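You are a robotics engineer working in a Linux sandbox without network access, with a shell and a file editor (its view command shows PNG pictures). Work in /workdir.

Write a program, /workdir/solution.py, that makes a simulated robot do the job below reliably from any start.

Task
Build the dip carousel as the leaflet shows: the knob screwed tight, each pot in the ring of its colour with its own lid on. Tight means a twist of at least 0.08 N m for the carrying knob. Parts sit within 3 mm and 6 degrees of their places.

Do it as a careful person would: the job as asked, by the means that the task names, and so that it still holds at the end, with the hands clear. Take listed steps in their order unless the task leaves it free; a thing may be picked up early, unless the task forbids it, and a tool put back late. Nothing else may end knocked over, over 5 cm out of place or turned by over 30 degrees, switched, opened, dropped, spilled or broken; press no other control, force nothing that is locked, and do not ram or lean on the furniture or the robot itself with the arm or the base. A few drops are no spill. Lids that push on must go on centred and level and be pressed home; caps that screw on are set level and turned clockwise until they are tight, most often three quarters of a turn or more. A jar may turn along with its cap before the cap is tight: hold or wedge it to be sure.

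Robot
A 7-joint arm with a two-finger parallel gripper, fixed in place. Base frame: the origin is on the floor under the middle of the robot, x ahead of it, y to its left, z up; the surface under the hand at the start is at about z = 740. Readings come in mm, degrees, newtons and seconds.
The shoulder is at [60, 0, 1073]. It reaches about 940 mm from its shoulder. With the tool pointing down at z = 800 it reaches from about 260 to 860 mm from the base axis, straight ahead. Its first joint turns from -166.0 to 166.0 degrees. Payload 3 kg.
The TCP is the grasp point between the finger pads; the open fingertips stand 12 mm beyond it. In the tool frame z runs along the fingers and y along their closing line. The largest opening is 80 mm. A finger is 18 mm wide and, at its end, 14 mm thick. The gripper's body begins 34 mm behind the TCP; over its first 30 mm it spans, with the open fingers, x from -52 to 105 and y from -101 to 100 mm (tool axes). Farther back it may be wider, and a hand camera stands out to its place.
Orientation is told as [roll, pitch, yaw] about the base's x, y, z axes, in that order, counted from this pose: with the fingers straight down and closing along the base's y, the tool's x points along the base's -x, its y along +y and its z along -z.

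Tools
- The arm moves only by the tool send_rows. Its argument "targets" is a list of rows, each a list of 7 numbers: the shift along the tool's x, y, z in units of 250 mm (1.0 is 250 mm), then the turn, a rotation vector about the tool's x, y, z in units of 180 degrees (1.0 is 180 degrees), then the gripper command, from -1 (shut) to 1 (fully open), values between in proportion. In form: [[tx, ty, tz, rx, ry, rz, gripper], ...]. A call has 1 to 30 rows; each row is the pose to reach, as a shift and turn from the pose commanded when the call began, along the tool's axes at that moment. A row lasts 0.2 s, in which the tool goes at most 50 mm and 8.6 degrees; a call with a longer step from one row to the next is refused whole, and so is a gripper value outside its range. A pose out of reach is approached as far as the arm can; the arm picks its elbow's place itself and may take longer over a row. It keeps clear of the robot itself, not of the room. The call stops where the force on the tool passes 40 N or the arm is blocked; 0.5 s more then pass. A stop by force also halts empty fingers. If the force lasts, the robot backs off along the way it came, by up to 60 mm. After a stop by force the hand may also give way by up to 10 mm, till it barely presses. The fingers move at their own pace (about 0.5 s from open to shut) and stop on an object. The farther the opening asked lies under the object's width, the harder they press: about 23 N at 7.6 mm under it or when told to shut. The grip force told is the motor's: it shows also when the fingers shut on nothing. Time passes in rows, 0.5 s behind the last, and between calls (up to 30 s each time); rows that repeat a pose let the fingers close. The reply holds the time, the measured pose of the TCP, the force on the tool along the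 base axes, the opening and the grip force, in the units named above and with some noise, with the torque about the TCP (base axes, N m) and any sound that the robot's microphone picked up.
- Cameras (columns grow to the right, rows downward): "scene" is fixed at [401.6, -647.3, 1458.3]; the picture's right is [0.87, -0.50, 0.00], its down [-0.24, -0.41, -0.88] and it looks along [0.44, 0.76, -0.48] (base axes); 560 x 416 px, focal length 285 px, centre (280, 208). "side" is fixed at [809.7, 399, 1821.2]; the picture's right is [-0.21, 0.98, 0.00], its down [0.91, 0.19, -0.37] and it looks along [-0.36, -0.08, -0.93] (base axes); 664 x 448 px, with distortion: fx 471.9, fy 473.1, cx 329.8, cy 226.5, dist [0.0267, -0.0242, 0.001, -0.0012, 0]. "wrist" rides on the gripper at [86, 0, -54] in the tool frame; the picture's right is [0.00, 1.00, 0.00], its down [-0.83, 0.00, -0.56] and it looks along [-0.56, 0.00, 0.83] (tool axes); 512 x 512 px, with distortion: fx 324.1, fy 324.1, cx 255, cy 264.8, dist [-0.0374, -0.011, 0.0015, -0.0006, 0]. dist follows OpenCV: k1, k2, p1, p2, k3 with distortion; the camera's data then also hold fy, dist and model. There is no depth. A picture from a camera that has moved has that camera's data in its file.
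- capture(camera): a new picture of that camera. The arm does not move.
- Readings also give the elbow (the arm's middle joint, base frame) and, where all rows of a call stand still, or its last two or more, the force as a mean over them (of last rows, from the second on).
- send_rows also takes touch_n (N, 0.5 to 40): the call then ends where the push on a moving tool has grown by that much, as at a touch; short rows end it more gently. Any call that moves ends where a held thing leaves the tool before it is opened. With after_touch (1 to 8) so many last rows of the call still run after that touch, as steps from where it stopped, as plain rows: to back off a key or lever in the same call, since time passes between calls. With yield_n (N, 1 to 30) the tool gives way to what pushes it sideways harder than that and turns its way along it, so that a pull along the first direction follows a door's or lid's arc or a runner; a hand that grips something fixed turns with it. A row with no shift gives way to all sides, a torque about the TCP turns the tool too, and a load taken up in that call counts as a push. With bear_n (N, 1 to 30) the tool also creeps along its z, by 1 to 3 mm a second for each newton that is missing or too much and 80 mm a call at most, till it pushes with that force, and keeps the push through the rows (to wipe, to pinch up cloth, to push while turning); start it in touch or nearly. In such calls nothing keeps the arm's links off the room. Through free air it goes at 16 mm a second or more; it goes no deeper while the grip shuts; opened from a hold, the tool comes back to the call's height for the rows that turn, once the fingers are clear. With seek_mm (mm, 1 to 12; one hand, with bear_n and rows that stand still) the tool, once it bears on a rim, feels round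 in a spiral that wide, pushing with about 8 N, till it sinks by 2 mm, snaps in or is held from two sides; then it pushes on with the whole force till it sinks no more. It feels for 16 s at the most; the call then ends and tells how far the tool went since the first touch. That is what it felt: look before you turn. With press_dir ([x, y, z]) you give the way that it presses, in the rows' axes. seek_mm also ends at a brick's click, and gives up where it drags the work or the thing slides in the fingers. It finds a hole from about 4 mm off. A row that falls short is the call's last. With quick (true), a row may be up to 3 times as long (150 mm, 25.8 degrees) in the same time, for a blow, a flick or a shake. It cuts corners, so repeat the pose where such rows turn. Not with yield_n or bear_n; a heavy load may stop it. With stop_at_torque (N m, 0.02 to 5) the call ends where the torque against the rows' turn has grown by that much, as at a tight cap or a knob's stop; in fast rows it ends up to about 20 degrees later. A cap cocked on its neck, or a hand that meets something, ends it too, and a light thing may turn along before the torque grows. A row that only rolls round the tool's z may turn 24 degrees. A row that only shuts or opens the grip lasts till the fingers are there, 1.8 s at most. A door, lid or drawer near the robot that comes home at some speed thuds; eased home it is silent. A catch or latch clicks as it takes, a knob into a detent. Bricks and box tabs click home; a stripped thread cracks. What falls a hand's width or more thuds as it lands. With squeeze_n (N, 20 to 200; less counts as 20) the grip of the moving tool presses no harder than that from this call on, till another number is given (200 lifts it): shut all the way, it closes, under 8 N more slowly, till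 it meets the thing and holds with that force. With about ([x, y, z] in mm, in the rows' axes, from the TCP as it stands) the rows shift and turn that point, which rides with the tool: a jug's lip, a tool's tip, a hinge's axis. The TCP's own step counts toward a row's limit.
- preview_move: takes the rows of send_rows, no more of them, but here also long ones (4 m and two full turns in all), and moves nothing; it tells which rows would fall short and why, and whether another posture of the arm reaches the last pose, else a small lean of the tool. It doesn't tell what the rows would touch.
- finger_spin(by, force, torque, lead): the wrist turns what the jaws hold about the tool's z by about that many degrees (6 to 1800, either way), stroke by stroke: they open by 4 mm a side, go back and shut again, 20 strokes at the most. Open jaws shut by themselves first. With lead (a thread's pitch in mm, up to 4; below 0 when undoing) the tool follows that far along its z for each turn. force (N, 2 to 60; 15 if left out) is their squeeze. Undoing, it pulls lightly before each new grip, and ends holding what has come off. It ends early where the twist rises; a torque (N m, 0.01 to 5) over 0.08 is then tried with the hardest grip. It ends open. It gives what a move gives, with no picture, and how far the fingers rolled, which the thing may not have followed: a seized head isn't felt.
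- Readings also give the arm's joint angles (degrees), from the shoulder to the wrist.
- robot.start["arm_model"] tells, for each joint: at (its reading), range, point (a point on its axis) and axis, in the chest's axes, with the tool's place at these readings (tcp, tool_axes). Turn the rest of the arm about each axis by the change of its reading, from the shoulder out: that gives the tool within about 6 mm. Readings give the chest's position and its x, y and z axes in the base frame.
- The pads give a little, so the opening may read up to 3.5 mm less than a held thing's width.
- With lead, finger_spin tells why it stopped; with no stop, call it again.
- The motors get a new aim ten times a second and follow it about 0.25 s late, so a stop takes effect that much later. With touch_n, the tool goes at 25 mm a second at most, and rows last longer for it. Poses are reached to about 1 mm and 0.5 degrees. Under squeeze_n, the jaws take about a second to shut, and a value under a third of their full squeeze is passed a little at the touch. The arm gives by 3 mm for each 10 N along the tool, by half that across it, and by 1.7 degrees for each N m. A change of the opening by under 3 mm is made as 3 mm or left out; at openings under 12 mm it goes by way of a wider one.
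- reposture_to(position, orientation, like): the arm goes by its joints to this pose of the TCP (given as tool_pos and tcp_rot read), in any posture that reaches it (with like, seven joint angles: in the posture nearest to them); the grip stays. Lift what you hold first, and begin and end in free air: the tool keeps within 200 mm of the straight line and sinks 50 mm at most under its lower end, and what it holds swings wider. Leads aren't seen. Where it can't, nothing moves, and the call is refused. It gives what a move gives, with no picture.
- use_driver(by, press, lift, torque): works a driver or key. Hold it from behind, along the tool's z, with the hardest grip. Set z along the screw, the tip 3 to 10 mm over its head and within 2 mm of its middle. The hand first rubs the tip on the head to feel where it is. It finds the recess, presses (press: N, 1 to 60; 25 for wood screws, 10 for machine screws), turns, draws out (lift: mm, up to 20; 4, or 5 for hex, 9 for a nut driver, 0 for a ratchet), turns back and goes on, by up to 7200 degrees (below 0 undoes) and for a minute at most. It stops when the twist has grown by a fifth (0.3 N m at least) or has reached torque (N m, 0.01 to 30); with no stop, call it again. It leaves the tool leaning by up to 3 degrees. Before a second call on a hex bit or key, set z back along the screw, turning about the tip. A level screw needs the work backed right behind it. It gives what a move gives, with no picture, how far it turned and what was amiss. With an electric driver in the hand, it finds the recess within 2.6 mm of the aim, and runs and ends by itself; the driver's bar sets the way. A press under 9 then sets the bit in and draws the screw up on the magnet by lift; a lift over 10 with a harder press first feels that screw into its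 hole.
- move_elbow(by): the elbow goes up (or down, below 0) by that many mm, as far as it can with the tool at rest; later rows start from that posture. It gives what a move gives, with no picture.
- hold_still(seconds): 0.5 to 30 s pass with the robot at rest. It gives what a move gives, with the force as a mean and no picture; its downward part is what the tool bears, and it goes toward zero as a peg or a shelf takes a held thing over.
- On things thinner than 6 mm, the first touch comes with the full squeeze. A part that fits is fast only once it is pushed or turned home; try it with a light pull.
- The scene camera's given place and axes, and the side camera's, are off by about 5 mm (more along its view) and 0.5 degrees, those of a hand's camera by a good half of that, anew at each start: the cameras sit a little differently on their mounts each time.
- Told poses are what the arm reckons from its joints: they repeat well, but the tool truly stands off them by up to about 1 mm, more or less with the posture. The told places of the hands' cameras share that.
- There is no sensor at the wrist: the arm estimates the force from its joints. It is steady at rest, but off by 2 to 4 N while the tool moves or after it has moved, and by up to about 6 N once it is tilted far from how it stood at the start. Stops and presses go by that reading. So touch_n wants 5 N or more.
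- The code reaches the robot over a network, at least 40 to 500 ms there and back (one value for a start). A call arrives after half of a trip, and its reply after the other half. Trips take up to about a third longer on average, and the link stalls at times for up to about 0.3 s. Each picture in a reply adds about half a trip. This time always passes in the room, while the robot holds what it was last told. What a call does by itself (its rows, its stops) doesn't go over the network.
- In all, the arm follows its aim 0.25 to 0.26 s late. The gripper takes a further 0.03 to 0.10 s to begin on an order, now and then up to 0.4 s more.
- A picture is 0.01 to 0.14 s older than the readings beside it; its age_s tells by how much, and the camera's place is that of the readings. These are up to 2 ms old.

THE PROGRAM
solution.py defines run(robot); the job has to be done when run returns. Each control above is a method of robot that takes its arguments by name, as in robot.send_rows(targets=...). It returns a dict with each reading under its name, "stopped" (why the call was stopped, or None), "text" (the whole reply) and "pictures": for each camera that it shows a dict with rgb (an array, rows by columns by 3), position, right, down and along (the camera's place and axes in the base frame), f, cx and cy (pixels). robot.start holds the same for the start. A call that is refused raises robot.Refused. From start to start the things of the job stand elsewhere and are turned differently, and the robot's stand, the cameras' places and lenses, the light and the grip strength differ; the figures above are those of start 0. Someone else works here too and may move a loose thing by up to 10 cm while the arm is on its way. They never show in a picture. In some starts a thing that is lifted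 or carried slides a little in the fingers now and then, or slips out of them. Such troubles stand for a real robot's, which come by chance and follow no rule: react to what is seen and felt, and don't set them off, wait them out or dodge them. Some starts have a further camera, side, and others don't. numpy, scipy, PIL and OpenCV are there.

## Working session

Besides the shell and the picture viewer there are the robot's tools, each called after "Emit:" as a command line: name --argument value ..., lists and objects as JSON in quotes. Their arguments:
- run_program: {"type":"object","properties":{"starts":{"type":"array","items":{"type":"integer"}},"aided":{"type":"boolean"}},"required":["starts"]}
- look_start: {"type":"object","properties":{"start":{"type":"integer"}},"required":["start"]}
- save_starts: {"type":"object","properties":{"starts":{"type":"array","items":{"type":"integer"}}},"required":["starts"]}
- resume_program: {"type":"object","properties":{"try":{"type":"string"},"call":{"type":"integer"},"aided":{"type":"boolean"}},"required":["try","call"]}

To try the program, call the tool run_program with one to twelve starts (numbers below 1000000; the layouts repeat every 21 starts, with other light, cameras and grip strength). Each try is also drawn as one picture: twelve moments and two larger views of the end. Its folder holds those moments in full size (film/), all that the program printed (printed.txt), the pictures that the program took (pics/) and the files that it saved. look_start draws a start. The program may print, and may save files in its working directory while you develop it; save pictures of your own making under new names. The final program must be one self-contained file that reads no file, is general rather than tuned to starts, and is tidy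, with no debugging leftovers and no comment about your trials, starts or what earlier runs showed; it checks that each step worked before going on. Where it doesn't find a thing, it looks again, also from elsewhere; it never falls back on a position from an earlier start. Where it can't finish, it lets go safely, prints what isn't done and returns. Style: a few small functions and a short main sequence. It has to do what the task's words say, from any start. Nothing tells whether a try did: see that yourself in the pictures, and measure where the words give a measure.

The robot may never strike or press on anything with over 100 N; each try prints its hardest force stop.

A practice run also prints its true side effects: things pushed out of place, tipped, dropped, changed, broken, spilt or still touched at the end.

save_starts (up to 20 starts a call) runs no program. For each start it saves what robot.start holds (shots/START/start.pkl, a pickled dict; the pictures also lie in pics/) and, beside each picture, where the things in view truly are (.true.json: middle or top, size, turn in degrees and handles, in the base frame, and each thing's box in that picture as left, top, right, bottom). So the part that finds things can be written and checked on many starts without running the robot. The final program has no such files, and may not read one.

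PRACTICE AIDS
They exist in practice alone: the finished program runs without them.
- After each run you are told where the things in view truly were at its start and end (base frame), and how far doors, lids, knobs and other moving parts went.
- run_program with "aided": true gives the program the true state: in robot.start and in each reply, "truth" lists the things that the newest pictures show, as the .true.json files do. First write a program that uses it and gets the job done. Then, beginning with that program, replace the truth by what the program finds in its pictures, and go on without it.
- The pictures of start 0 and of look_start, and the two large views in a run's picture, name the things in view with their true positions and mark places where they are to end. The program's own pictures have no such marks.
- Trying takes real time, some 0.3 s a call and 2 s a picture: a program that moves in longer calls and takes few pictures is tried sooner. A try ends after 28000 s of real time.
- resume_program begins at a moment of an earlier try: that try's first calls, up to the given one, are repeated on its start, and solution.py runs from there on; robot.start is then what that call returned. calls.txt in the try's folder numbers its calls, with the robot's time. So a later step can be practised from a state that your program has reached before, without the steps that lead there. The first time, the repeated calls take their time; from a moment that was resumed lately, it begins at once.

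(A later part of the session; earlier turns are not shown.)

```bash
cd /workdir && cat src/60_job.py
```

```text
# ---------------------------------------------------------------- finding things

BOTH_SIDES = ((-85, -10), (85, -10))
ALL_SIDES = ((-85, 10), (0, 25), (85, -15), (175, 0))


class Job:
    """The robot and what it knows of the table."""

    def __init__(self, robot):
        self.robot, self.arm = robot, Arm(robot)
        self.mishaps = (Setback, robot.Refused, ValueError, cv2.error)
        self.camera = Camera(robot.start["pictures"]["wrist"], self.arm)
        self.foot = self.clutter = None
        self.loose, self.seated, self.rings = {}, {}, {}
        self.lost = {}                              # where parts were last known to be
        self.first_views, self.first_parts = [], []
        self.load = None                            # the held part, in the tool's frame
        self.tight = False
        self.snags = []                             # the poses in which steps with the present part have failed
        self.shifts = cycle((0, 8, -8))             # so that each survey looks from other places

    def known(self, without=None):
        return [part for part in (self.foot, *self.loose.values(), *self.seated.values()) if part.name != without]

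    def room(self, without=None):
        return Room(self.clutter, columns_of(self.known(without)), self.snags)

    def spots(self):
        """Places that are known to be on the table."""
        return np.array([(a.centre + b.centre) / 2 for a, b in combinations_with_replacement(self.first_parts, 2)])

    def look(self, *poses):
        """Views from the poses, or from here."""
        views = []
            if pose is not None:
                self.arm.unwind()
                self.arm.move(pose)
            views.append(View(self.robot.capture(camera="wrist")["pictures"]["wrist"], self.arm, self.camera))
        return views

    def travel(self, goal):
        """Goes to the goal, clear of everything known; the last stretch is felt for where there is little room."""
        arm, room = self.arm, self.room()
        if self.load is None:
            arm.unwind()
        way = room.route(arm.pose, goal, arm.opening, self.load)
        if room.margins(goal, arm.opening)[1] > 25:
            return arm.move(*way)
        arm.move(*way[:-1])
        if arm.feel(goal, 15, step=5):
            raise Setback("the hand met something on its way down")

    def holds(self):
        return self.load is not None and self.arm.opening == 0 and -5 < self.arm.width - girth(self.load) < 2.5

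    def held(self):
        return self.load.carried(self.arm.pos, self.arm.axes)

    def seat(self, name):
        """The part as it is to stand."""
        part = part_named(name)
        under = self.foot
        if part.colour:
            under = self.rings[part.colour] if part.kind == "pot" else self.seated[f"{part.colour} pot"]
        return replace(part, pos=at_height(under.pos, TABLE + SEAT_HEIGHTS[part.kind]))

    def undone(self):
        return [name for name in ORDER if name not in self.seated or (name == "knob" and not self.tight)]


def viewpoint(target, yaw, tilt, distance):
    """The pose in which the camera looks at the target from that far."""
    camera = np.array([86.0, 0, -54]) + distance * np.array([-0.56, 0, 0.83])
    return Pose(target - tool_axes(yaw, tilt) @ camera, yaw, tilt).within_reach()


def lookouts(radius, angles, tilt):
    return [Pose(polar(radius, angle, LOOKOUT), angle, tilt) for angle in angles]


def look_around(job, target, sides):
    """Views of the target from these sides (yaw, tilt), each from as near as there is room."""
    views, room = [], job.room()
    for yaw, tilt in sides if job.arm.pose.yaw < azimuth(job.arm.pos) + 45 else sides[::-1]:
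        poses = [viewpoint(target, azimuth(target) + yaw, tilt, distance) for distance in (270, 330, 390, 450)]
        job.travel(next((pose for pose in poses if room.free(pose, job.arm.opening)), poses[-1]))
        views += job.look()
    return views


def calibrate(job, foot):
    """Looks at the foot from all sides, to learn its place and the camera's error. Returns the views."""
    target, ahead = foot.pos + 60 * UP, azimuth(foot.pos)
    job.camera.mount[:] = 0
    views = job.look(*(viewpoint(target, ahead + yaw, tilt, 230) for yaw, tilt in ALL_SIDES))
    rough, tries = refind(views[1:2], foot, 30, (10, 10, 0, 0, 0, 0)), []
    for depth in range(-12, 13, 3):   # the rims of the foot's chamfer are easily mistaken for each other
        job.camera.mount[2] = depth
        reaches = (5, 3, 2, 2, 2) if tries else (12, 8, 5, 3, 2, 2)
        rough = fit(views, rough, (10, 10, 0, 0, 0, 0), reaches, calibrate=True)
        tries.append((rough, job.camera.mount.copy()))
    foot, job.camera.mount = max(tries, key=lambda pair: pair[0].support)
    dbg("calib", foot.pos, job.camera.mount[:3], np.degrees(job.camera.mount[3:]), job.camera.place, Rotation.from_matrix(job.camera.axes).as_rotvec(degrees=True), [rated([view], foot).support for view in views])  #dbg
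    if min(rated([view], foot).support for view in views) < CLEAR:
        raise Setback("the foot is not where it seemed to be")
    job.foot = foot
    job.camera.white = np.median(colours_at(views, foot.pos + circle(50, 26)), 0)
    return views


def find_foot(job):
    views = []
    for pose in lookouts(400, (30, 0, 60, -30, 90, -60), 5):
        job.arm.rise(LOOKOUT)
        views += job.look(pose)
        found = candidates(views, Grid.around(polar(300, 0, 0), 900, 4.0), [("foot", 0)], NO_COLUMNS)
        if found:
            with suppress(Setback):
                return calibrate(job, found[0])
            views.clear()
    raise Setback("the foot was not found")


def stranger(job, part):
    """Whether what looks a little like a part is some other thing: it stood there while the part lay elsewhere."""
    before = rated(job.first_views, part)
    return (before.support > CHANCE and not any(part.overlaps(old) for old in job.first_parts)
            and any(old.name == part.name and before.merit < min(old.merit / 2, 100) for old in job.first_parts))


def echo(job, views, part, blockers=NO_COLUMNS):
    """Whether what looks like a part is a known one, which the pictures show better. An open pot resembles a lid."""
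    twins = [other for other in job.known() if other is not job.foot
             and np.linalg.norm(other.centre - part.centre) < (35 if other.colour == part.colour != "" else 10)]
    dbg("   twin", part.support, [rated(views, other, blockers).support for other in twins]) if twins and part.support > 0.3 else 0  #dbg
    return any(rated(views, other, blockers).support > part.support + 0.06
               or (other.kind == "pot" and np.linalg.norm((other.pos - part.centre)[:2]) < 12
                   and not mouth_amiss(views, other, blockers))
               for other in twins)


def scan(job, views, stances):
    """What may be parts on the table, the best attested first."""
    fixed = [job.foot, *job.seated.values()]
    grid, blockers = Grid.around(polar(500, azimuth(job.foot.pos), 0), 720, 2.5), columns_of(fixed)
    return [part for part in candidates(views, grid, stances, blockers) if part.merit > 25 and not stranger(job, part)
            and stands_free(views, part, blockers) and not any(part.overlaps(other) for other in fixed)]


def survey(job, views=()):
    """Looks over the whole table and notes the loose parts. Returns the views."""
    ahead = azimuth(job.foot.pos) + next(job.shifts)
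    wanted = [name for name in ORDER if name not in job.seated]
    stances = [(kind, lean) for kind, lean in STANCES if any(name.endswith(kind) for name in wanted)]
    job.arm.rise(LOOKOUT)
    job.arm.opening = 80.0
    views = [*views, *job.look(*lookouts(420, ahead + np.linspace(40, -44, 4), 5),
                               *lookouts(620, ahead + np.linspace(-45, 30, 5), 10),
                               *lookouts(700, ahead + np.linspace(20, -55, 4), 0),
                               *lookouts(470, ahead + np.linspace(-70, 50, 5), 25))]
    job.lost.update({name: part.centre for name, part in job.loose.items()})
    job.loose = {}
    for part in scan(job, views, stances):
        if part.name in wanted and not any(part.overlaps(other) for other in job.loose.values()):
            job.loose.setdefault(part.name, part)
    dbg("survey", *(f"{name}:{part.support:.2f}*{part.merit:.0f}" + f"/{part.lean:.0f}" * int(part.lean > 5) for name, part in job.loose.items()), "missing", set(wanted) - set(job.loose))  #dbg
    return views


def get_bearings(job):
    """Finds the foot, the parts and whatever else stands on the table."""
    views = find_foot(job)
    job.arm.rise(LOOKOUT)
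    behind = polar(radius_of(job.foot.pos) + 170, azimuth(job.foot.pos) - 15, LOOKOUT)
    views += job.look(Pose(behind, azimuth(behind) + 135, 15).within_reach())   # shows how the leaflet leans back
    job.first_views = survey(job, views)
    job.first_parts = job.known()
    job.clutter = Clutter(job.first_views, job.first_parts, job.foot)


def find(job, name):
    """Finds a part that has been moved or has fallen: first over the whole table, then from close by."""
    model, places = part_named(name), [job.lost.get(name, job.foot.centre)]
    views = survey(job)
    job.loose.pop(name, None)
    for part in scan(job, views, [(model.kind, lean) for lean in model.shape.stances]):
        if part.name == name and not any(part.overlaps(other) for other in job.known()):
            places = [part.centre] + places * int(np.linalg.norm((part.centre - places[0])[:2]) > 110)
            break
    found = []
    for place in places:
        views = look_around(job, at_height(place, TABLE + 30), ALL_SIDES)
        seen = tumbled(views, Grid.around(place, 130 + model.shape.radius, 2.0), name, columns_of(job.known()))
        found += [part for part in seen if part.merit > 15 and not stranger(job, part) and not echo(job, views, part)]
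    dbg_found(job, name, found)  #dbg
    if not found:
        raise Setback(f"the {name} was not found")
    part = best_attested(found)[0]
    if not accept(job, part):
        job.loose[name] = part.settled() if part.bottom < TABLE + 2.5 and abs(part.lean - part.stance) < 5 else part


def confirm(job, name):
    """Checks from here that the part is still where it was. Returns its exact place."""
    views, old = job.look(), job.loose.pop(name)
    job.lost[name], blockers = old.centre, columns_of(job.known())
    part = refind(views, old, 25, (5, 5, 0, 0, 0, 15), blockers)
    if name == "turntable":
        rings = tuple(ring.seen_from(part.pos, part.frame) for ring in find_rings(views, part, blockers).values())
        part = rated(views, replace(part, rings=rings), blockers)
    dbg("confirm", name, part.support, part.centre - old.centre, truth_gap(part))  #dbg
    miscoloured = part.colour and not looks_like(views, part, name, blockers)
    if part.support < CLEAR or miscoloured or mouth_amiss(views, part, blockers):
        raise Setback(f"the {name} is not where it was")
    return part


def check_load(job, views):
    """Finds how the part lies in the jaws now: it may have slid or swivelled between them, or rolled."""
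    held, closing = job.held(), job.arm.axes[:, 1]
    frame = np.stack([np.cross(closing, held.axis), closing, held.axis], 1)
    swivel, rolls = min(200 / held.shape.radius, 8), (-8, -4, 0, 4, 8) if held.rings else (0,)
    guesses = [held.turned(frame @ np.radians([0, angle, roll]), held.centre + job.arm.axes @ [x, 0, z])
               for x, z, angle, roll in product(range(-6, 7, 3), range(-2, 8, 3), (-swivel, 0, swivel), rolls)]
    moved = clearest(fit(views, guess, (3, 0.3, 3, 0.3, 5, 5), (6, 4, 3, 2), frame=frame) for guess in guesses)
    still = fit(views, held, (0.4, 0.3, 0.4, 0.3, 0.5, 1), (3, 2), frame=frame)
    dbg_load(job, still, moved)  #dbg
    if max(moved.support, still.support) < CLEAR:
        raise Setback(f"the {held.name} lies askew in the jaws")
    if moved.support > 1.25 * still.support + 0.06:
        job.load = moved.seen_from(job.arm.pos, job.arm.axes)


def carousel_shift(job, views, blockers):
    """How far the pictures show the carousel to have been moved."""
    base = job.seated.get("turntable", job.foot)
    blockers = columns_of([part for part in (*blockers, *job.seated.values()) if part.pos[2] > base.pos[2]])
    seen = refind(views, base, 120, (5, 5, 0, 0, 0, 0), blockers)
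    dbg("   foot", seen.pos - base.pos, seen.support, seen.merit, rated(views, base, blockers).support) if np.linalg.norm(seen.pos - base.pos) > 1.5 else 0  #dbg
    clearer = seen.merit > 5 and seen.support > max(CLEAR, 1.3 * rated(views, base, blockers).support)
    return (seen.pos - base.pos) * clearer


def look_at_carousel(job, expected=()):
    """Looks at the carousel from two sides and updates the places of its parts. Returns the views."""
    views = look_around(job, job.foot.pos + 60 * UP, BOTH_SIDES)
    shift = carousel_shift(job, views, expected)
    if np.linalg.norm(shift) > 2:
        for part in (job.foot, *job.seated.values(), *job.rings.values()):
            part.pos = part.pos + shift
    if "turntable" in job.seated:
        turntable = job.seated["turntable"]
        others = [part for part in (*expected, *job.seated.values()) if part is not turntable]
        rings = find_rings(views, turntable, columns_of(others))
        dbg("rings", bearing_of(rings["red"].pos - job.foot.pos), [ring.support for ring in rings.values()])  #dbg
        if np.median([ring.support for ring in rings.values()]) < CLEAR:
            raise Setback("the turntable's rings can't be made out")
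        for part in job.seated.values():
            if part.colour:
                part.pos = part.pos + rings[part.colour].pos - job.rings[part.colour].pos
        job.rings = rings
    return views


def accept(job, part):
    """Counts a seen part as seated if it stands in its place. Returns whether it does."""
    seat = job.seat(part.name)
    lowest = TIGHT_KNOB if part.kind == "knob" else seat.pos[2]
    if (part.support < CLEAR or part.lean > 5 or np.linalg.norm((part.pos - seat.pos)[:2]) > 3.5
            or not lowest - 2.8 < part.pos[2] < seat.pos[2] + 2.8):
        return False
    seat.pos = at_height((part if part.colour else seat).pos, (part if part.kind == "knob" else seat).pos[2])
    job.seated[part.name] = seat
    return True


def sits(job, name, views=None):
    """Whether the pictures show the part in its place."""
    job.seated.pop(name, None)
    views = views or look_at_carousel(job, [job.seat(name)])
    seat = job.seat(name)
    above = columns_of([part for part in job.known() if part.kind not in ("foot", "turntable")
                        and part.centre[2] > seat.pos[2]])
    heights = np.linspace(TIGHT_KNOB, seat.pos[2], 3) if name == "knob" else seat.pos[2:]
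    guesses = [replace(seat, pos=at_height(seat.pos, z)) for z in heights]
    part = clearest(fit(views, guess, (2, 2, 3, 5, 5, 0), blockers=above) for guess in guesses)
    dbg("inspect", name, part.support, part.pos - seat.pos, part.lean, truth_of(name))  #dbg
    return not echo(job, views, part, above) and not mouth_amiss(views, part, above) and accept(job, part)


# ---------------------------------------------------------------- handling things

HOVER = 60.0   # above a grasp
PROBES = [(0, 0), (1.8, 0), (-1.8, 0), (3.6, 0), (-3.6, 0), (0, 1.8), (0, -1.8), (5.4, 0), (-5.4, 0)]


def centred(load):
    """The load as the closing jaws align it."""
    axis = unit(load.axis * ([0, 1, 0] if endwise(load) else [1, 0, 1]))
    return load.turned(np.cross(load.axis, axis), load.centre * [1, 0, 1])


def pick(job, name, grasp):
    arm, old = job.arm, job.loose[name]
    dbg("pick", name, "yaw-az", wrap(grasp.yaw - azimuth(grasp.pos)), "tilt", grasp.tilt, "r", radius_of(grasp.pos))  #dbg
    arm.opening = opening_for(grasp.holding(old))
    job.travel(grasp.raised(HOVER))
    part = confirm(job, name)
    twist = wrap(bearing_of(part.axis) - bearing_of(old.axis)) if 8 < part.lean < 172 else 0
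    grasp = Pose(part.centre + turn("z", twist) @ (grasp.pos - old.centre), grasp.yaw + twist, grasp.tilt)
    arm.move(grasp.raised(HOVER - 15))
    if arm.feel(grasp, 10, step=5):
        raise Setback(f"the hand met something on its way to the {name}")
    arm.jaws(0)
    dbg("grip", arm.width, arm.pos - grasp.pos, "q", arm.reply["joint angles"], grasp.posture()[3:])  #dbg
    job.load = centred(part.seen_from(arm.pos, arm.axes))
    if not job.holds():
        raise Setback(f"the jaws did not close on the {name}")
    away = at_height(part.centre - job.foot.pos, 0)
    tucked = SHAPES["turntable"].radius + part.shape.radius + 3 - np.linalg.norm(away)
    if tucked > 0 and "turntable" in job.seated and part.bottom < TABLE + 20:
        grasp = replace(grasp, pos=grasp.pos + tucked * unit(away))
        dbg("PRINT tucked", tucked)  #dbg
        arm.move(grasp.raised(2))
    arm.move(grasp.raised(HOVER))


def let_go(job):
    """Opens the jaws and draws the hand up."""
    load, job.load = job.load, None
    job.lost[load.name] = load.carried(job.arm.pos, job.arm.axes).centre
    job.arm.jaws(max(opening_for(load), job.arm.width + SLACK))
    job.arm.rise(min(job.arm.pos[2] + HOVER, LOOKOUT))


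def park(job):
    """Puts the held part on a free spot of the table."""
    pose, part = best_parking(job.room(), job.load, job.spots())
    if pose is None:
        raise Setback(f"there is no free spot for the {job.load.name}")
    job.travel(pose.raised(HOVER))
    job.arm.move(pose.raised(15))
    job.arm.feel(pose.raised(-4), 7, step=3)
    dbg("parked", part.centre, part.lean, pose.tilt, job.arm.pos - pose.pos)  #dbg
    rest = part.settled()
    if job.holds() and rest is not None and abs(rest.lean - part.lean) < 10:
        job.loose[part.name] = rest
    let_go(job)


def lower_into(job, seat, yaw):
    """Lowers the load through its seat's mouth; where it stands on the rim, it tries a little to the side."""
    arm, mouth = job.arm, MOUTHS.get(seat.kind, ROD_TOP)
    for ahead, aside in PROBES:
        end = release_height(seat, job.load)
        place = seat.pos + ahead * heading(yaw) + aside * heading(yaw + 90)
        pose = seating_pose(job.load, at_height(place, mouth), yaw)
        arm.move(pose.raised(5))
        arm.feel(pose.raised(end - mouth - 4 * (end == seat.pos[2])), 8, step=3)
        depth = mouth - job.held().pos[2]
        dbg("down", seat.name, (ahead, aside), "yaw-az", wrap(pose.yaw - azimuth(pose.pos)), "tilt", pose.tilt, "above end", mouth - depth - end, arm.reply["contact_force"], "q", arm.reply["joint angles"], pose.posture()[3:], truth_of(seat.name))  #dbg
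        if not job.holds():
            raise Setback(f"the {seat.name} slipped out")
        if depth > min((mouth - end) / 2 - 0.5, 6):
            return
        arm.move(pose.raised(10))
        check_load(job, job.look())
    raise Setback(f"the {seat.name} does not go in")


def start_thread(job):
    """Turns the knob about its own axis, so that its thread takes."""
    start = job.arm.pose
    place = job.load.carried(start.pos, start.axes).pos
    job.arm.follow([seating_pose(job.load, place, start.yaw - angle) for angle in range(3, FIRST_TURN + 1, 3)])
    dbg("turned", job.arm.reply["stopped"], job.arm.reply["contact_force"], truth_of("knob"))  #dbg


def place(job, name):
    seat = job.seat(name)
    cost, yaw = best_seating(job.room(), job.load, seat)
    if cost == np.inf:
        raise Setback(f"the {name} can't be seated as it is held")
    job.travel(seating_pose(job.load, at_height(seat.pos, MOUTHS.get(seat.kind, ROD_TOP) + 20), yaw))
    views = job.look()
    check_load(job, views)
    if np.linalg.norm(carousel_shift(job, views, [job.held()])) > 5:
        raise Setback("the carousel seems to have been moved")
    lower_into(job, seat, yaw)
    if name == "knob":
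        start_thread(job)
    let_go(job)


def parking_grasp(job, part, seating_cost, limit):
    """The grasp with which to move the part on the table first, if that makes its way cheaper than the limit."""
    room = job.room(part.name)
    cost, grasp = best_grasp(room, part, lambda load: parking_tilts(load)[0][0])
    if grasp is None or limit == np.inf:
        return grasp
    parked = best_parking(room, grasp.holding(part), job.spots())[1]
    rest = parked and parked.settled()
    return grasp if rest and cost + best_grasp(room, rest, seating_cost)[0] < limit else None


def ring_grasp(job, turntable):
    """The grasp of the turntable's nearest ring, and that ring."""
    room = job.room("turntable")
    rings = find_rings(look_around(job, turntable.centre, BOTH_SIDES), turntable, room.columns).values()
    ring, *others = sorted(rings, key=lambda ring: radius_of(ring.pos))
    room.columns = np.r_[room.columns, columns_of(others), turntable.columns()[1:2]]
    return best_grasp(room, ring, lambda load: 0)[1], ring


def near_side_grasp(job, part):
    """A grasp as little short of the part's middle as the arm's length allows, and the part shifted by as much."""
    for share in (0.15, 0.3, 0.45, 0.6):
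        handle = replace(part, pos=part.pos - share * part.shape.drums[-1][0] * heading(azimuth(part.pos)))
        grasp = best_grasp(job.room(part.name), handle, lambda load: 0)[1]
        if grasp is not None:
            break
    return grasp, handle


def draw_near(job, name):
    """Slides a part that lies too far off to be lifted towards the robot."""
    def shift_cost(shift):
        cramped = max(room.spot_cost(part.pos + share * shift, part.shape.radius) for share in (0.5, 1))
        awkward = room.cost(replace(grasp, pos=grasp.pos + shift), replace(handle, pos=handle.pos + shift))
        astray = np.linalg.norm((job.spots() - (part.pos + shift))[:, :2], axis=1).min()
        return max(radius_of(part.pos + shift) - 830, 0) + cramped + min(awkward, 300) + 5 * max(astray - 30, 0)

    arm, room, part = job.arm, job.room(name), job.loose[name]
    grasp, handle = (ring_grasp if name == "turntable" else near_side_grasp)(job, part)
    if grasp is None:
        return make_room(job, name)
    shift = min((far * heading(azimuth(part.pos) + side) for far in range(30, 111, 10) for side in range(120, 241, 15)),
                key=shift_cost)
    dbg("PRINT draw", name, radius_of(part.pos), shift, wrap(grasp.yaw - azimuth(grasp.pos)), grasp.tilt, grasp.pos - part.pos)  #dbg
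    opening = arm.opening = opening_for(grasp.holding(handle))
    job.travel(grasp.raised(HOVER))
    seen = confirm(job, name)
    grasp = replace(grasp, pos=grasp.pos + seen.centre - part.centre)
    if not arm.feel(grasp, 10, step=5):
        arm.jaws(0)
        dbg("pinch", arm.width, arm.pos - grasp.pos, arm.reply["joint angles"], truth_of(name))  #dbg
        arm.feel(replace(grasp, pos=grasp.pos + shift), 20)
        dbg("drawn", arm.width, arm.reply["stopped"], arm.reply["contact_force"], truth_of(name))  #dbg
        job.loose[name] = replace(seen, pos=seen.pos + (arm.pos - grasp.pos) * [1, 1, 0], rings=())
        arm.jaws(opening)
    arm.rise(arm.pos[2] + HOVER)


def make_room(job, name):
    """Moves away a loose part that lies close to the named one."""
    part = job.loose[name]
    for other in sorted(job.loose.values(), key=lambda other: np.linalg.norm(other.centre - part.centre))[1:]:
        if np.linalg.norm(other.centre - part.centre) < other.shape.radius + part.shape.radius + 45:
            grasp = parking_grasp(job, other, None, np.inf)
            parked = grasp and best_parking(job.room(other.name), grasp.holding(other), job.spots())[1]
            if parked and np.linalg.norm(parked.centre - other.centre) > 20:
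                pick(job, other.name, grasp)
                return park(job)
    job.lost[name] = job.loose.pop(name).centre
    raise Setback(f"the {name} can't be reached")


def bring(job, name):
    """Carries the part to its seat or, where it lies too awkwardly for that, to a better place on the table."""
    def seating_cost(load):
        return best_seating(room, load, job.seat(name))[0]

    part, room = job.loose[name], job.room(name)
    cost, grasp = best_grasp(room, part, seating_cost)
    detour = parking_grasp(job, part, seating_cost, cost - 25) if cost > 45 else None
    dbg("costs", name, cost, detour is not None)  #dbg
    if detour is not None:
        pick(job, name, detour)
        park(job)
    elif grasp is not None:
        pick(job, name, grasp)
        place(job, name)
    elif name == "turntable" or radius_of(part.pos) > 860:
        draw_near(job, name)
    else:
        make_room(job, name)


def at_knob(job):
    """Brings the open jaws round the knob on the rod. Returns their pose."""
    knob = job.seated["knob"]
    grasp = grasp_pose(knob, azimuth(knob.pos) + 45, 0)
    job.arm.opening = opening_for(grasp.holding(knob))
    job.travel(grasp.raised(HOVER))
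    if job.arm.feel(grasp, 10):
        raise Setback("the hand met something on its way to the knob")
    return grasp


def spin_knob(job):
    """Runs the knob down its thread. Returns whether it came to a stop."""
    arm, grasp = job.arm, at_knob(job)
    lowest = TIGHT_KNOB + SHAPES["knob"].stances[0] - 1
    for _ in range(6):
        arm.note(job.robot.finger_spin(by=540, force=25, torque=0.2, lead=PITCH))
        dbg("spin", arm.reply["stopped"], arm.pos, arm.pose.yaw, arm.pose.tilt, arm.width, truth_of("knob"))  #dbg
        if arm.reply["stopped"]:
            return True
        arm.move(replace(grasp.at(max(arm.pos[2], lowest)), yaw=arm.pose.yaw))
    return False


def screw_knob(job):
    """Screws the knob down and twists it tight. One that sticks before it is down is backed off instead."""
    arm = job.arm
    stopped = spin_knob(job)
    if not sits(job, "knob"):
        raise Setback("the knob has come off the rod")
    grasp = at_knob(job)
    try:
        if job.seated["knob"].pos[2] < TIGHT_KNOB + 1.5:
            arm.jaws(0)
            arm.follow([replace(grasp, yaw=grasp.yaw - angle) for angle in range(2, 61, 2)], stop_at_torque=0.3)
            dbg("tighten", arm.reply["stopped"], arm.pose.yaw - grasp.yaw, arm.reply["ft_torque"], truth_of("knob"))  #dbg
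            job.tight = "torque" in (arm.reply["stopped"] or "")
        elif stopped:
            arm.note(job.robot.finger_spin(by=-360, force=25, lead=-PITCH))
    finally:
        arm.jaws(opening_for(grasp.holding(job.seated["knob"])))
    arm.rise(arm.pos[2] + HOVER)


def free_hand(job):
    """After a setback: parks a part that is still held, and looks whether the carousel is as it was."""
    if job.holds():
        if np.linalg.norm((job.arm.pos - job.foot.pos)[:2]) < SHAPES["turntable"].radius:
            job.arm.rise(ROD_TOP + 90)
        park(job)
        look_at_carousel(job)
    elif job.load is not None:
        let_go(job)


def pot_gone(job, part):
    """Whether the part is a lid that lies clear of its pot, and the pictures no longer show that pot in its ring."""
    return (part.kind == "lid" and np.linalg.norm(part.centre - job.seat(part.name).centre) > 30
            and not sits(job, f"{part.colour} pot"))


def advance(job, name, again):
    """Takes the next step that brings the part towards its place."""
    if name in job.loose:
        if not (again and pot_gone(job, job.loose[name])):
            bring(job, name)
    elif name in job.seated:
        screw_knob(job)
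    elif not sits(job, name):
        find(job, name)


def build(job):
    """Works on the first part that is not in its place, anew after each setback. Returns whether all are."""
    steps = Counter()
    while job.undone():
        name = job.undone()[0]
        steps[name] += 1
        if steps[name] > 20:
            return False
        if steps[name] == 1:
            job.snags = []
        try:
            if job.load is None:
                advance(job, name, steps[name] > 4)
            else:
                free_hand(job)
        except job.mishaps as why:
            print(why)
            job.snags.append(job.arm.pose)
            dbg_scene(job, name)  #dbg
    return True


def review(job):
    """Looks whether the lids, and so the pots, are still in their places. Returns whether all are."""
    views = look_at_carousel(job)
    return all([sits(job, f"{colour} lid", views) for colour in COLOURS])


def retire(job):
    """Leaves the hand empty and clear of everything."""
    for _ in range(3):
        with suppress(*job.mishaps):
            free_hand(job)
            return job.arm.rise(LOOKOUT)


def run(robot):
    job = Job(robot)
    try:
        get_bearings(job)
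        for _ in range(3):
            if not build(job) or review(job):
                break
    except job.mishaps as why:
        print(why)
    retire(job)
    print(f"Not done: {', '.join(job.undone())}." if job.undone() else "The carousel is built.")
```

```bash
cd /workdir && cat src/10_head.py src/20_arm.py src/50_room.py src/55_plan.py
```

```text
"""Builds the dip carousel: bearing, turntable, spacer, dish and knob on the rod, then pots and lids.

Lengths are in mm and angles in degrees. Everything is found with the wrist camera, by fitting
the parts' outlines to the edges in its pictures.
"""
from collections import Counter
from contextlib import suppress
from dataclasses import dataclass, field, replace
from functools import lru_cache
from itertools import combinations_with_replacement, cycle, product

import cv2
import numpy as np
from scipy import ndimage
from scipy.optimize import linear_sum_assignment
from scipy.spatial.transform import Rotation

TABLE = 740.0
LOOKOUT = 1060.0   # the height from which the table is surveyed
UP = np.array([0.0, 0.0, 1.0])


class Setback(Exception):
    """A step did not work out; it may be tried again."""


def turn(axes, degrees):
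    return Rotation.from_euler(axes, degrees, degrees=True).as_matrix()


def unit(v):
    return v / np.maximum(np.linalg.norm(v, axis=-1, keepdims=True), 1e-9)


def heading(degrees):
    return np.array([np.cos(np.radians(degrees)), np.sin(np.radians(degrees)), 0.0])


def bearing_of(v):
    return np.degrees(np.arctan2(v[1], v[0]))


def wrap(degrees, middle=0.0):
    return (degrees - middle + 180) % 360 - 180 + middle


def at_height(point, z):
    return np.array([point[0], point[1], z], float)


def circle(radius, z=0.0):
    angle = np.radians(np.arange(0, 360, 5))
    return np.stack([radius * np.cos(angle), radius * np.sin(angle), 0 * angle + z], 1)


# ---------------------------------------------------------------- the arm

SHOULDER = np.array([60.0, 0.0, 1073.0])
UPPER_ARM, FOREARM, WRIST_BACK, WRIST_ASIDE = 326.6, 392.8, 207.0, 88.0
SHORTEST, LONGEST = 222.0, 714.0   # from the shoulder to the wrist
TOOL_DOWN = np.diag([-1.0, 1.0, -1.0])


def azimuth(point):
    return bearing_of(point - SHOULDER)


def radius_of(point):
    return np.linalg.norm((point - SHOULDER)[:2])


def polar(radius, angle, z):
    return at_height(SHOULDER + radius * heading(angle), z)


@lru_cache(maxsize=4096)
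def tool_axes(yaw, tilt):
    return turn("yz", [tilt, yaw]) @ TOOL_DOWN


@dataclass(frozen=True)
class Pose:
    """A pose of the tool with level jaws; a positive tilt raises the camera's side."""
    pos: np.ndarray
    yaw: float
    tilt: float

    @property
    def axes(self):
        return tool_axes(self.yaw, self.tilt)

    def at(self, z):
        return replace(self, pos=at_height(self.pos, z))

    def raised(self, dz):
        return self.at(self.pos[2] + dz)

    def holding(self, part):
        """The part in the frame of the tool in this pose."""
        return part.seen_from(self.pos, self.axes)

    def posture(self):
        """Estimate, with the elbow up: the wrist's centre, the forearm's direction, the stretch, joints 6 and 7."""
        along = self.axes[:, 2]
        hub = self.pos - WRIST_BACK * along
        forearm, spans = unit(hub - SHOULDER), []
        for _ in range(3):
            aside = -unit(forearm - (forearm @ along) * along)
            wrist = hub + WRIST_ASIDE * aside
            span = np.linalg.norm(wrist - SHOULDER)
            spans.append(span)
            bend = np.arccos(min((FOREARM**2 + span**2 - UPPER_ARM**2) / (2 * FOREARM * span), 1))
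            pitch = np.arcsin((wrist[2] - SHOULDER[2]) / span) - bend - np.radians(12.1)
            forearm = np.cos(pitch) * heading(azimuth(wrist)) + np.sin(pitch) * UP
        joint6 = np.degrees(np.arccos(forearm @ along)) * np.sign(aside @ (SHOULDER - hub))
        return wrist, forearm, spans[0], joint6, wrap(-bearing_of(aside @ self.axes), -45)

    def within_reach(self):
        """The pose, shifted towards or away from the shoulder as far as the arm's length demands."""
        pose, out = self, heading(azimuth(self.pos))
        while pose.posture()[2] > LONGEST:
            pose = replace(pose, pos=pose.pos - 2 * out)
        while pose.posture()[2] < SHORTEST:
            pose = replace(pose, pos=pose.pos + 2 * out)
        return pose

    def unwound(self):
        """The same pose, its yaw counted so that turning to it keeps joint 7 in its range."""
        return replace(self, yaw=wrap(self.yaw, azimuth(self.pos) - self.posture()[4]))


def sweep(start, goal, step=30.0):
    """Poses from start to goal, in an arc round the shoulder."""
    far = max(abs(wrap(goal.yaw - start.yaw)), abs(goal.tilt - start.tilt)) > 12 or \
        np.linalg.norm((goal.pos - start.pos)[:2]) > 50
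    goal = goal.unwound() if far else replace(goal, yaw=wrap(goal.yaw, start.yaw))
    ends = np.array([[radius_of(p.pos), azimuth(p.pos), p.pos[2], p.yaw, p.tilt] for p in (start, goal)])
    change = ends[1] - ends[0]
    length = np.linalg.norm([change[0], np.radians(change[1]) * ends[:, 0].max(), change[2]])
    count = int(max(length / step, np.hypot(*change[3:]) / 6)) + 1
    poses = [Pose(polar(*row[:3]), *row[3:]) for row in np.linspace(*ends, count + 1)[1:]]
    return [pose.within_reach() for pose in poses] if far or length > 60 else poses


class Arm:
    """Moves the tool through poses given in the base frame."""

    def __init__(self, robot):
        self.robot = robot
        self.opening = 80.0
        self.note(robot.start)

    def note(self, reply, aim=None):
        """Takes in a reply. The commanded pose is the last aim, drawn towards the measured pose."""
        self.reply = reply
        self.pos = np.array(reply["tool_pos"], float)
        self.axes = turn("xyz", reply["tcp_rot"]) @ TOOL_DOWN
        self.width = reply["width"]
        pos, self.aim_axes = self.pos, self.axes
        if aim is not None and not reply["stopped"]:
            miss = Rotation.from_matrix(aim.axes.T @ self.axes).as_rotvec()
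            if np.linalg.norm(self.pos - aim.pos) < 2.5 and np.linalg.norm(miss) < 0.025:
                pos = aim.pos + 0.3 * (self.pos - aim.pos)
                self.aim_axes = aim.axes @ Rotation.from_rotvec(0.3 * miss).as_matrix()
        yaw = wrap(bearing_of(self.aim_axes[:, 1]) - 90, azimuth(pos) - reply["joint angles"][6])
        self.pose = Pose(pos, yaw, np.degrees(np.arctan2(self.aim_axes[2, 0], -self.aim_axes[2, 2])))

    def row_to(self, pose):
        """The shift and the turn from the commanded pose to that one, in the units of a row."""
        rotation = Rotation.from_matrix(self.aim_axes.T @ pose.axes).as_rotvec()
        return np.r_[self.aim_axes.T @ (pose.pos - self.pose.pos) / 250, rotation / np.pi]

    def follow(self, poses, **options):
        """Runs through the poses, one row each. Returns False where the arm was stopped or fell short."""
        for first in range(0, len(poses), 24):
            batch = poses[first:first + 24]
            rows = np.array([self.row_to(pose) for pose in batch])
            pieces = int(max(np.linalg.norm(rows[0, :3]) / 0.18, np.linalg.norm(rows[0, 3:]) / 0.045)) + 1
            rows = np.r_[np.linspace(0 * rows[0], rows[0], pieces + 1)[1:-1], rows]
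            targets = [[*row, self.opening / 40 - 1] for row in rows.tolist()]
            self.note(self.robot.send_rows(targets=targets, **options), batch[-1])
            skew = Rotation.from_matrix(self.axes.T @ batch[-1].axes).magnitude()
            if self.reply["stopped"] or np.linalg.norm(self.pos - batch[-1].pos) > 6 or skew > 0.05:
                return False
        return True

    def move(self, *goals, step=30.0):
        poses = [self.pose]
        for goal in goals:
            poses += sweep(poses[-1], goal, step)
        if not self.follow(poses[1:] + poses[-1:]):
            raise Setback(f"the arm did not get to its pose ({self.reply['stopped'] or 'out of reach'})")

    def feel(self, goal, force, step=4.0, **options):
        """Moves slowly towards the goal. Returns True where the tool met something on the way."""
        return not self.follow(sweep(self.pose, goal, step), touch_n=force, **options)

    def jaws(self, opening):
        self.opening = float(np.clip(opening, 0, 80))
        self.follow([self.pose] * 2)

    def rise(self, z):
        if self.pos[2] < z - 2:
            self.move(self.pose.at(z))

    def unwind(self):
        """Brings the arm back to its usual posture, high above the table, where it has twisted itself."""
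        joints = self.reply["joint angles"]
        if abs(joints[2]) > 45 or abs(joints[4]) > 100:
            with suppress(Setback):
                self.rise(LOOKOUT + 40)
            angle = azimuth(self.pos)
            dbg("unwind", joints, self.pos)  #dbg
            self.note(self.robot.reposture_to(position=polar(450, angle, LOOKOUT + 40).tolist(),
                                              orientation=[0, 0, wrap(angle + 45)],
                                              like=[angle, -10, 0, 135, 0, 55, -45]))
            dbg("unwound", self.reply["joint angles"], self.pos)  #dbg


# ---------------------------------------------------------------- room to move

SILL = 70.0   # how far things may jut out from the wall, above what the views take in
DAYLIGHT = heading(HUES["blue"])[:2]   # the tint that the table takes where the lamps reach it less


def large_patches(mask, width, area):
    labels, _ = ndimage.label(ndimage.binary_opening(mask, np.ones((width, width))))
    return (np.bincount(labels.ravel())[labels] > area) & (labels > 0)


def bare(view, table_colour):
    """Where a view shows nothing but the table."""
    shade = np.log(cv2.GaussianBlur(view.rgb, (0, 0), 1.2) + 8) - table_colour
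    bright, tint = shade.mean(2), chroma(shade)
    tint = tint - np.clip(tint @ DAYLIGHT, 0, 0.07)[..., None] * DAYLIGHT
    plain = ((np.linalg.norm(tint, axis=2) < 0.045) & (bright > -0.7) & (bright < 0.5)
             & (np.hypot(*np.gradient(bright)) < 0.03) & (view.valid > 0))
    return 255 * ndimage.binary_dilation(large_patches(plain, 5, 2500)).astype(np.uint8)


def before_wall(places, table, ahead):
    """How far the places lie in front of the wall: the line ahead along which the bare table ends most fully."""
    near = places[ndimage.binary_erosion(table, np.ones((3, 3))) & (np.linalg.norm(places, axis=2) < 700)]
    normals, bounds = [heading(ahead + angle)[:2] for angle in range(-45, 45)], np.arange(0, 720, 8)
    counts = np.array([np.histogram(near @ normal, bounds)[0] for normal in normals])
    drops = counts[:, :-3] - 2 * counts[:, 3:]
    normal, bound = np.unravel_index(drops.argmax(), drops.shape)
    return bounds[bound + 4] - places @ normals[normal]


class Clutter:
    """What stands on the table besides the parts: the space that no view shows to be empty."""

    def __init__(self, views, parts, foot):
        self.grid = grid = Grid.around(foot.pos, 760, 8.0)
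        table_colour = np.median(colours_at(views, np.r_[circle(110), circle(135)] + foot.pos), 0)
        levels = np.arange(TABLE, LOOKOUT - 50, grid.cell)
        empty = np.zeros((len(levels), *grid.size), bool)
        for view in views:
            mask = bare(view, table_colour)
            empty |= np.array([view.onto(mask, grid, z) > 200 for z in levels])
        heights = ndimage.grey_opening(np.cumprod(~empty, 0).sum(0), 2) * self.past_edge(empty[0])
        places = grid.corner + grid.cell * np.indices(grid.size).T
        for x, y, radius, _, top in columns_of(parts):
            gap = np.linalg.norm(places - [x, y], axis=2) - radius
            heights[(gap < 12) | ((gap < 60) & (TABLE + grid.cell * heights < top + 12))] = 0
        self.heights = heights
        layers = np.arange(len(levels) + 14)[:, None, None]
        wall = before_wall(places - foot.pos[:2], empty[0], azimuth(foot.pos))
        solid = (layers < heights) | (wall < np.minimum(grid.cell * layers / 2, SILL))
        self.distances = ndimage.distance_transform_edt(~solid) - ndimage.distance_transform_edt(solid)

    def past_edge(self, table):
        """The cells that lie beyond the table's near edge, as seen from the robot."""
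        table = ndimage.binary_erosion(large_patches(table, 4, 2500))
        robot = ((SHOULDER[:2] - self.grid.corner) / self.grid.cell)[::-1]
        return np.any([ndimage.affine_transform(table, [share, share], robot * (1 - share), order=0)
                       for share in np.linspace(0.3, 1, 50)], 0)

    def clearance(self, points):
        cells = np.moveaxis(points - self.grid.point(0, 0, TABLE), -1, 0)[::-1] / self.grid.cell
        return self.grid.cell * ndimage.map_coordinates(self.distances, cells, order=1, mode="nearest")


BODY_BOXES = [((-20, -101, -60), (20, 101, -34)), ((-31, -101, -105), (31, 101, -60)),
              ((-52, -16, -82), (-28, 16, -45)), ((-45, -45, -160), (45, 45, -105)),
              ((-92, -32, -160), (-45, 32, -105))]
CAMERA_OUTLINE = [(30, -85), (76, -62), (96, -47), (110, -67), (90, -83), (30, -100)]
BODY = np.concatenate([box_points(low, high, 12) for low, high in BODY_BOXES] +
                      [np.linspace((a[0], y, a[1]), (b[0], y, b[1]), 6) for y in (-13, 0, 13)
                       for a, b in zip(CAMERA_OUTLINE, CAMERA_OUTLINE[1:])])
BALL = unit(box_points((-1, -1, -1), (1, 1, 1), 0.9))
SLACK = 7.0   # between an open finger and the part
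FIRST_TURN = 60   # by which the knob is turned onto the thread before it is let go
YAWS = range(0, 360, 10)
TILTS = range(-55, 65, 5)
SLIDES, SHORTS = (0, 5, -5, 9, -9, 13, -13, 26, -26), (0, 4, 8)   # makeshift grips, for parts cramped or far off


@lru_cache(maxsize=64)
def finger_points(opening):
    return np.concatenate([box_points(low, high, 7) for low, high in finger_boxes(opening)])


def endwise(load):
    """Whether a part, given in the tool's frame, has its ends towards the fingers."""
    return abs(load.axis[1]) > 0.7


def girth(load):
    """How far apart the fingers are when they hold the part."""
    drums, height = load.shape.drums, -load.pos @ load.axis
    return load.shape.height if endwise(load) else 2 * (drums[-1] if height > drums[-1][1] else drums[0])[0]


def opening_for(load):
    return min(girth(load) + 2 * SLACK, 80.0)


def distance(aside, above):
    """The distance from a cylinder, given the distances from its side and from its end."""
    return np.where((aside > 0) & (above > 0), np.hypot(aside, above), np.maximum(aside, above))


def gaps(points, columns):
    """For each column, its distance from the nearest of the points."""
    aside = np.linalg.norm(points[:, None, :2] - columns[:, :2], axis=2) - columns[:, 2]
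    return distance(aside, points[:, 2:] - columns[:, 4]).min(0)


def body_gap(pose, load):
    """How far the gripper's body keeps from the table and from the part that it holds."""
    x, y, z = ((BODY - load.pos) @ load.frame).T
    own = [distance(np.hypot(x, y) - r, np.maximum(z - high, low - z)).min() for r, low, high in load.shape.drums]
    return min((BODY @ pose.axes[2]).min() + pose.pos[2] - TABLE, *own)


def tilt_cost(tilt):
    return 0.5 * min(abs(tilt), 10) + 0.003 * tilt**2 if abs(tilt) < 66 else np.inf


@dataclass
class Room:
    """Rates poses of the hand among the clutter and the parts' columns. It shuns poses in which a step failed."""
    clutter: Clutter
    columns: np.ndarray
    snags: list

    def snags_near(self, pose):
        return sum(np.linalg.norm((snag.pos - pose.pos)[:2]) < 50 and pose.pos[2] < snag.pos[2] + 30
                   and abs(wrap(snag.yaw - pose.yaw)) < 35 for snag in self.snags)

    def margins(self, pose, opening, load=None):
        """How far the hand, with its wrist and its load, keeps from each part and from the clutter."""
        wrist, forearm, *_ = pose.posture()
        points = [np.r_[BODY, finger_points(opening), 60 * BALL - WRIST_BACK * UP] @ pose.axes.T + pose.pos,
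                  wrist + 65 * BALL, wrist - 100 * forearm + 60 * BALL]
        if load is not None:
            for x, y, radius, bottom, _ in load.carried(pose.pos, pose.axes).columns():
                points += [circle(share * radius, bottom)[::3] + [x, y, 0] for share in (1, 0.7, 0.35)]
        points = np.concatenate(points)
        near = np.linalg.norm(self.columns[:, :2] - pose.pos[:2], axis=1) < 260 + self.columns[:, 2]
        return gaps(points, self.columns[near]), self.clutter.clearance(points).min()

    def cost(self, pose, part):
        """How awkward it is to hold the part, where it is, in that pose; infinite where that can't be done."""
        load = pose.holding(part)
        own = body_gap(pose, load)
        cost = tilt_cost(pose.tilt) + max(8 - own, 0)**2 / 4 + 15 * self.snags_near(pose)
        for _, _, stretch, joint6, joint7 in (pose.posture(), pose.raised(70).posture()):
            if own < 3 or not (SHORTEST < stretch < LONGEST and 5 < joint6 < 165 and abs(joint7 + 45) < 152):
                return np.inf
            cost += max(stretch - LONGEST + 12, 0) / 4 + max(20 - joint6, 0) / 4 + abs(joint7 + 45) / 150
        parts, clutter = self.margins(pose, opening_for(load))
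        if (parts < 1).any() or clutter < -30:
            return np.inf
        return cost + (np.maximum(14 - parts, 0)**2).sum() / 10 + max(20 - clutter, 0)**2 / 25

    def spot_cost(self, spot, radius):
        """How cramped or far off a place on the table is for a part of that radius."""
        free = min(*(np.linalg.norm(self.columns[:, :2] - spot[:2], axis=1) - self.columns[:, 2]),
                   self.clutter.clearance(at_height(spot, TABLE)[None])[0]) - radius
        return max(90 - free, 0)**2 / 150 + 100 * max(8 - free, 0) + abs(radius_of(spot) - 580) / 40

    def route(self, start, goal, opening, load=None):
        """Waypoints to the goal, in an arc or round a corner. A load is carried no higher than it has to be."""
        inner, outer = sorted((start, goal), key=lambda pose: radius_of(pose.pos))
        corner = replace(outer, pos=polar(radius_of(inner.pos), azimuth(outer.pos), outer.pos[2])).unwound()
        levels = np.arange(min(start.pos[2], goal.pos[2]), LOOKOUT + 70, 15)
        ways = []
        for poses in ([start, *sweep(start, goal)], [start, *sweep(start, corner), *sweep(corner, goal)]):
            needed = [next((z for z in levels if self.free(pose.at(z).within_reach(), opening, load, (start, goal))),
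                           levels[-1]) for pose in poses]
            needed[0], needed[-1] = max(needed[0], start.pos[2]), max(needed[-1], goal.pos[2])
            needed = ndimage.maximum_filter1d(needed, 2 * len(poses) if load is None else 3, mode="nearest")
            heights = np.minimum(np.maximum.accumulate(needed), np.maximum.accumulate(needed[::-1])[::-1])
            ways.append([pose.at(z).within_reach() for pose, z in zip(poses, heights)])
        return min(ways, key=lambda way: max(pose.pos[2] for pose in way) + len(way)) + [goal]

    def free(self, pose, opening, load=None, ends=()):
        parts, clutter = self.margins(pose, opening, load)
        least = min([15] + [self.margins(end, opening)[1] - 3 for end in ends
                            if np.linalg.norm((end.pos - pose.pos)[:2]) < 60])
        return clutter > least and (parts > 10).all() and not self.snags_near(pose)


def cheapest(options):
    return min(options, key=lambda option: option[0])


def tip_depth(tilt):
    """How far the fingertips reach below the grasp point."""
    return 12 * np.cos(np.radians(tilt)) + 9.5 * abs(np.sin(np.radians(tilt)))


def upright_tilt(load):
    """The tilt of the tool that brings a part, given in the tool's frame, upright."""
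    return np.degrees(np.arctan2(load.axis[0], -load.axis[2]))


def grasp_pose(part, yaw, tilt, slide=0, short=0):
    """The pose that takes the part, with the fingertips clear of what lies under them; or one aside or short of it."""
    load, (base, *others) = Pose(part.pos, yaw, tilt).holding(part), part.shape.drums
    height = part.shape.height / 2 if endwise(load) else part.shape.stances[part.stance]
    if part.stance == 0 and others and base[0] > others[0][0]:
        height = max(height, base[2] + tip_depth(upright_tilt(load)) + 2)
    pos = part.pos + part.axis * height
    pos = at_height(pos, max(pos[2], max(part.bottom, TABLE) + tip_depth(tilt) + 2))
    return Pose(pos + slide * heading(yaw) - short * tool_axes(yaw, tilt)[:, 2], yaw, tilt)


def pinched(load):
    """Whether the pads cover enough of the part's axis."""
    x, _, z = (load.pos + np.arange(0.5, load.shape.height)[:, None] * load.axis).T
    return ((np.abs(x) < 6) & (-9 < z) & (z < 12)).sum() >= 5


def best_grasp(room, part, onward):
    """The cost and the pose of the best grasp; onward(load) is the cost of what follows it."""
    if 8 < part.lean < 172:
        flat_ends = abs(part.lean - 90) < 15 and part.kind != "pot"
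        choices = bearing_of(part.axis) + np.arange(0, 360, 90 if flat_ends else 180)[:, None]
    else:
        choices = [YAWS]
    best = np.inf, None
    for slide, short, tilt, yaws in product(SLIDES, SHORTS, sorted(TILTS, key=abs), choices):
        makeshift = 100 * (slide != 0) + abs(slide) + 5 * short
        if makeshift + tilt_cost(tilt) < best[0]:
            poses = [grasp_pose(part, yaw, tilt, slide, short) for yaw in yaws]
            if not makeshift or pinched(poses[0].holding(part)):
                cost, pose = cheapest((makeshift + room.cost(pose, part), pose) for pose in poses)
                if cost < best[0]:
                    best = cheapest([best, (cost + onward(pose.holding(part)), pose)])
    return best


def seating_pose(load, place, yaw):
    """The pose that brings the load upright to that place."""
    pose = Pose(place, yaw, upright_tilt(load))
    return replace(pose, pos=place - pose.axes @ load.pos)


def release_height(seat, load):
    """Where the load is let go: on its seat, or as far down the rod as the palm allows."""
    return max(seat.pos[2], ROD_TOP - 29 + load.pos @ load.axis) if seat.kind in STACK else seat.pos[2]


def best_seating(room, load, seat):
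    """The cost and the yaw of the best way to bring the load to its seat. The knob needs room to be turned."""
    if endwise(load) or tilt_cost(upright_tilt(load)) == np.inf:
        return np.inf, None
    seat = replace(seat, pos=at_height(seat.pos, release_height(seat, load)))
    costs = np.array([room.cost(seating_pose(load, seat.pos, yaw), seat) for yaw in YAWS])
    if seat.kind == "knob":
        costs = np.max([np.roll(costs, step) for step in range(FIRST_TURN // YAWS.step + 1)], 0)
    return costs.min(), YAWS[costs.argmin()]


def on_table(load, spot, yaw, tilt):
    """The pose that brings the load onto that spot of the table, and the part as it then lies."""
    axes = tool_axes(yaw, tilt)
    part = load.carried(np.zeros(3), axes).resting(spot, TABLE)
    return Pose(part.pos - axes @ load.pos, yaw, tilt), part


def parking_tilts(load):
    """Costs and tilts for putting the load on the table, the best first: it should end in a handy stance."""
    exact = [wrap(upright_tilt(load) + side * lean) for lean in load.shape.stances for side in (1, -1)]
    options = [(np.inf, 0)]
    for tilt in {*TILTS, *exact}:
        pose, part = on_table(load, SHOULDER, 0, tilt)
        if body_gap(pose, load) > 5 and pose.pos[2] - tip_depth(tilt) > TABLE:
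            rest = part.settled()
            cost = 300
            if rest is not None:
                cost = abs(part.lean - rest.lean) + rest.lean * ((rest.kind, rest.stance) not in STANCES)
            options.append((cost + tilt_cost(tilt), tilt))
    return sorted(options)


def best_parking(room, load, spots):
    """The pose that puts the load on one of the spots where it is easy to take again, and the part as it then lies."""
    best = np.inf, None, None
    spots = sorted(((room.spot_cost(spot, load.shape.radius), spot) for spot in spots), key=lambda pair: pair[0])[:10]
    for (stance_cost, tilt), (spot_cost, spot), yaw in product(parking_tilts(load), spots, YAWS[::2]):
        cost = stance_cost + spot_cost
        if cost < best[0]:
            pose, part = on_table(load, spot, yaw, tilt)
            cost += room.cost(pose, part) - tilt_cost(tilt)
            if cost < best[0] and part.shape.steady < part.lean < 170:
                regrasps = (grasp_pose(part, bearing_of(part.axis), steep) for steep in (35, 45))
                cost += min(60, *(room.cost(regrasp, part) for regrasp in regrasps))
            best = cheapest([best, (cost, pose, part)])
    return best[1:]
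```

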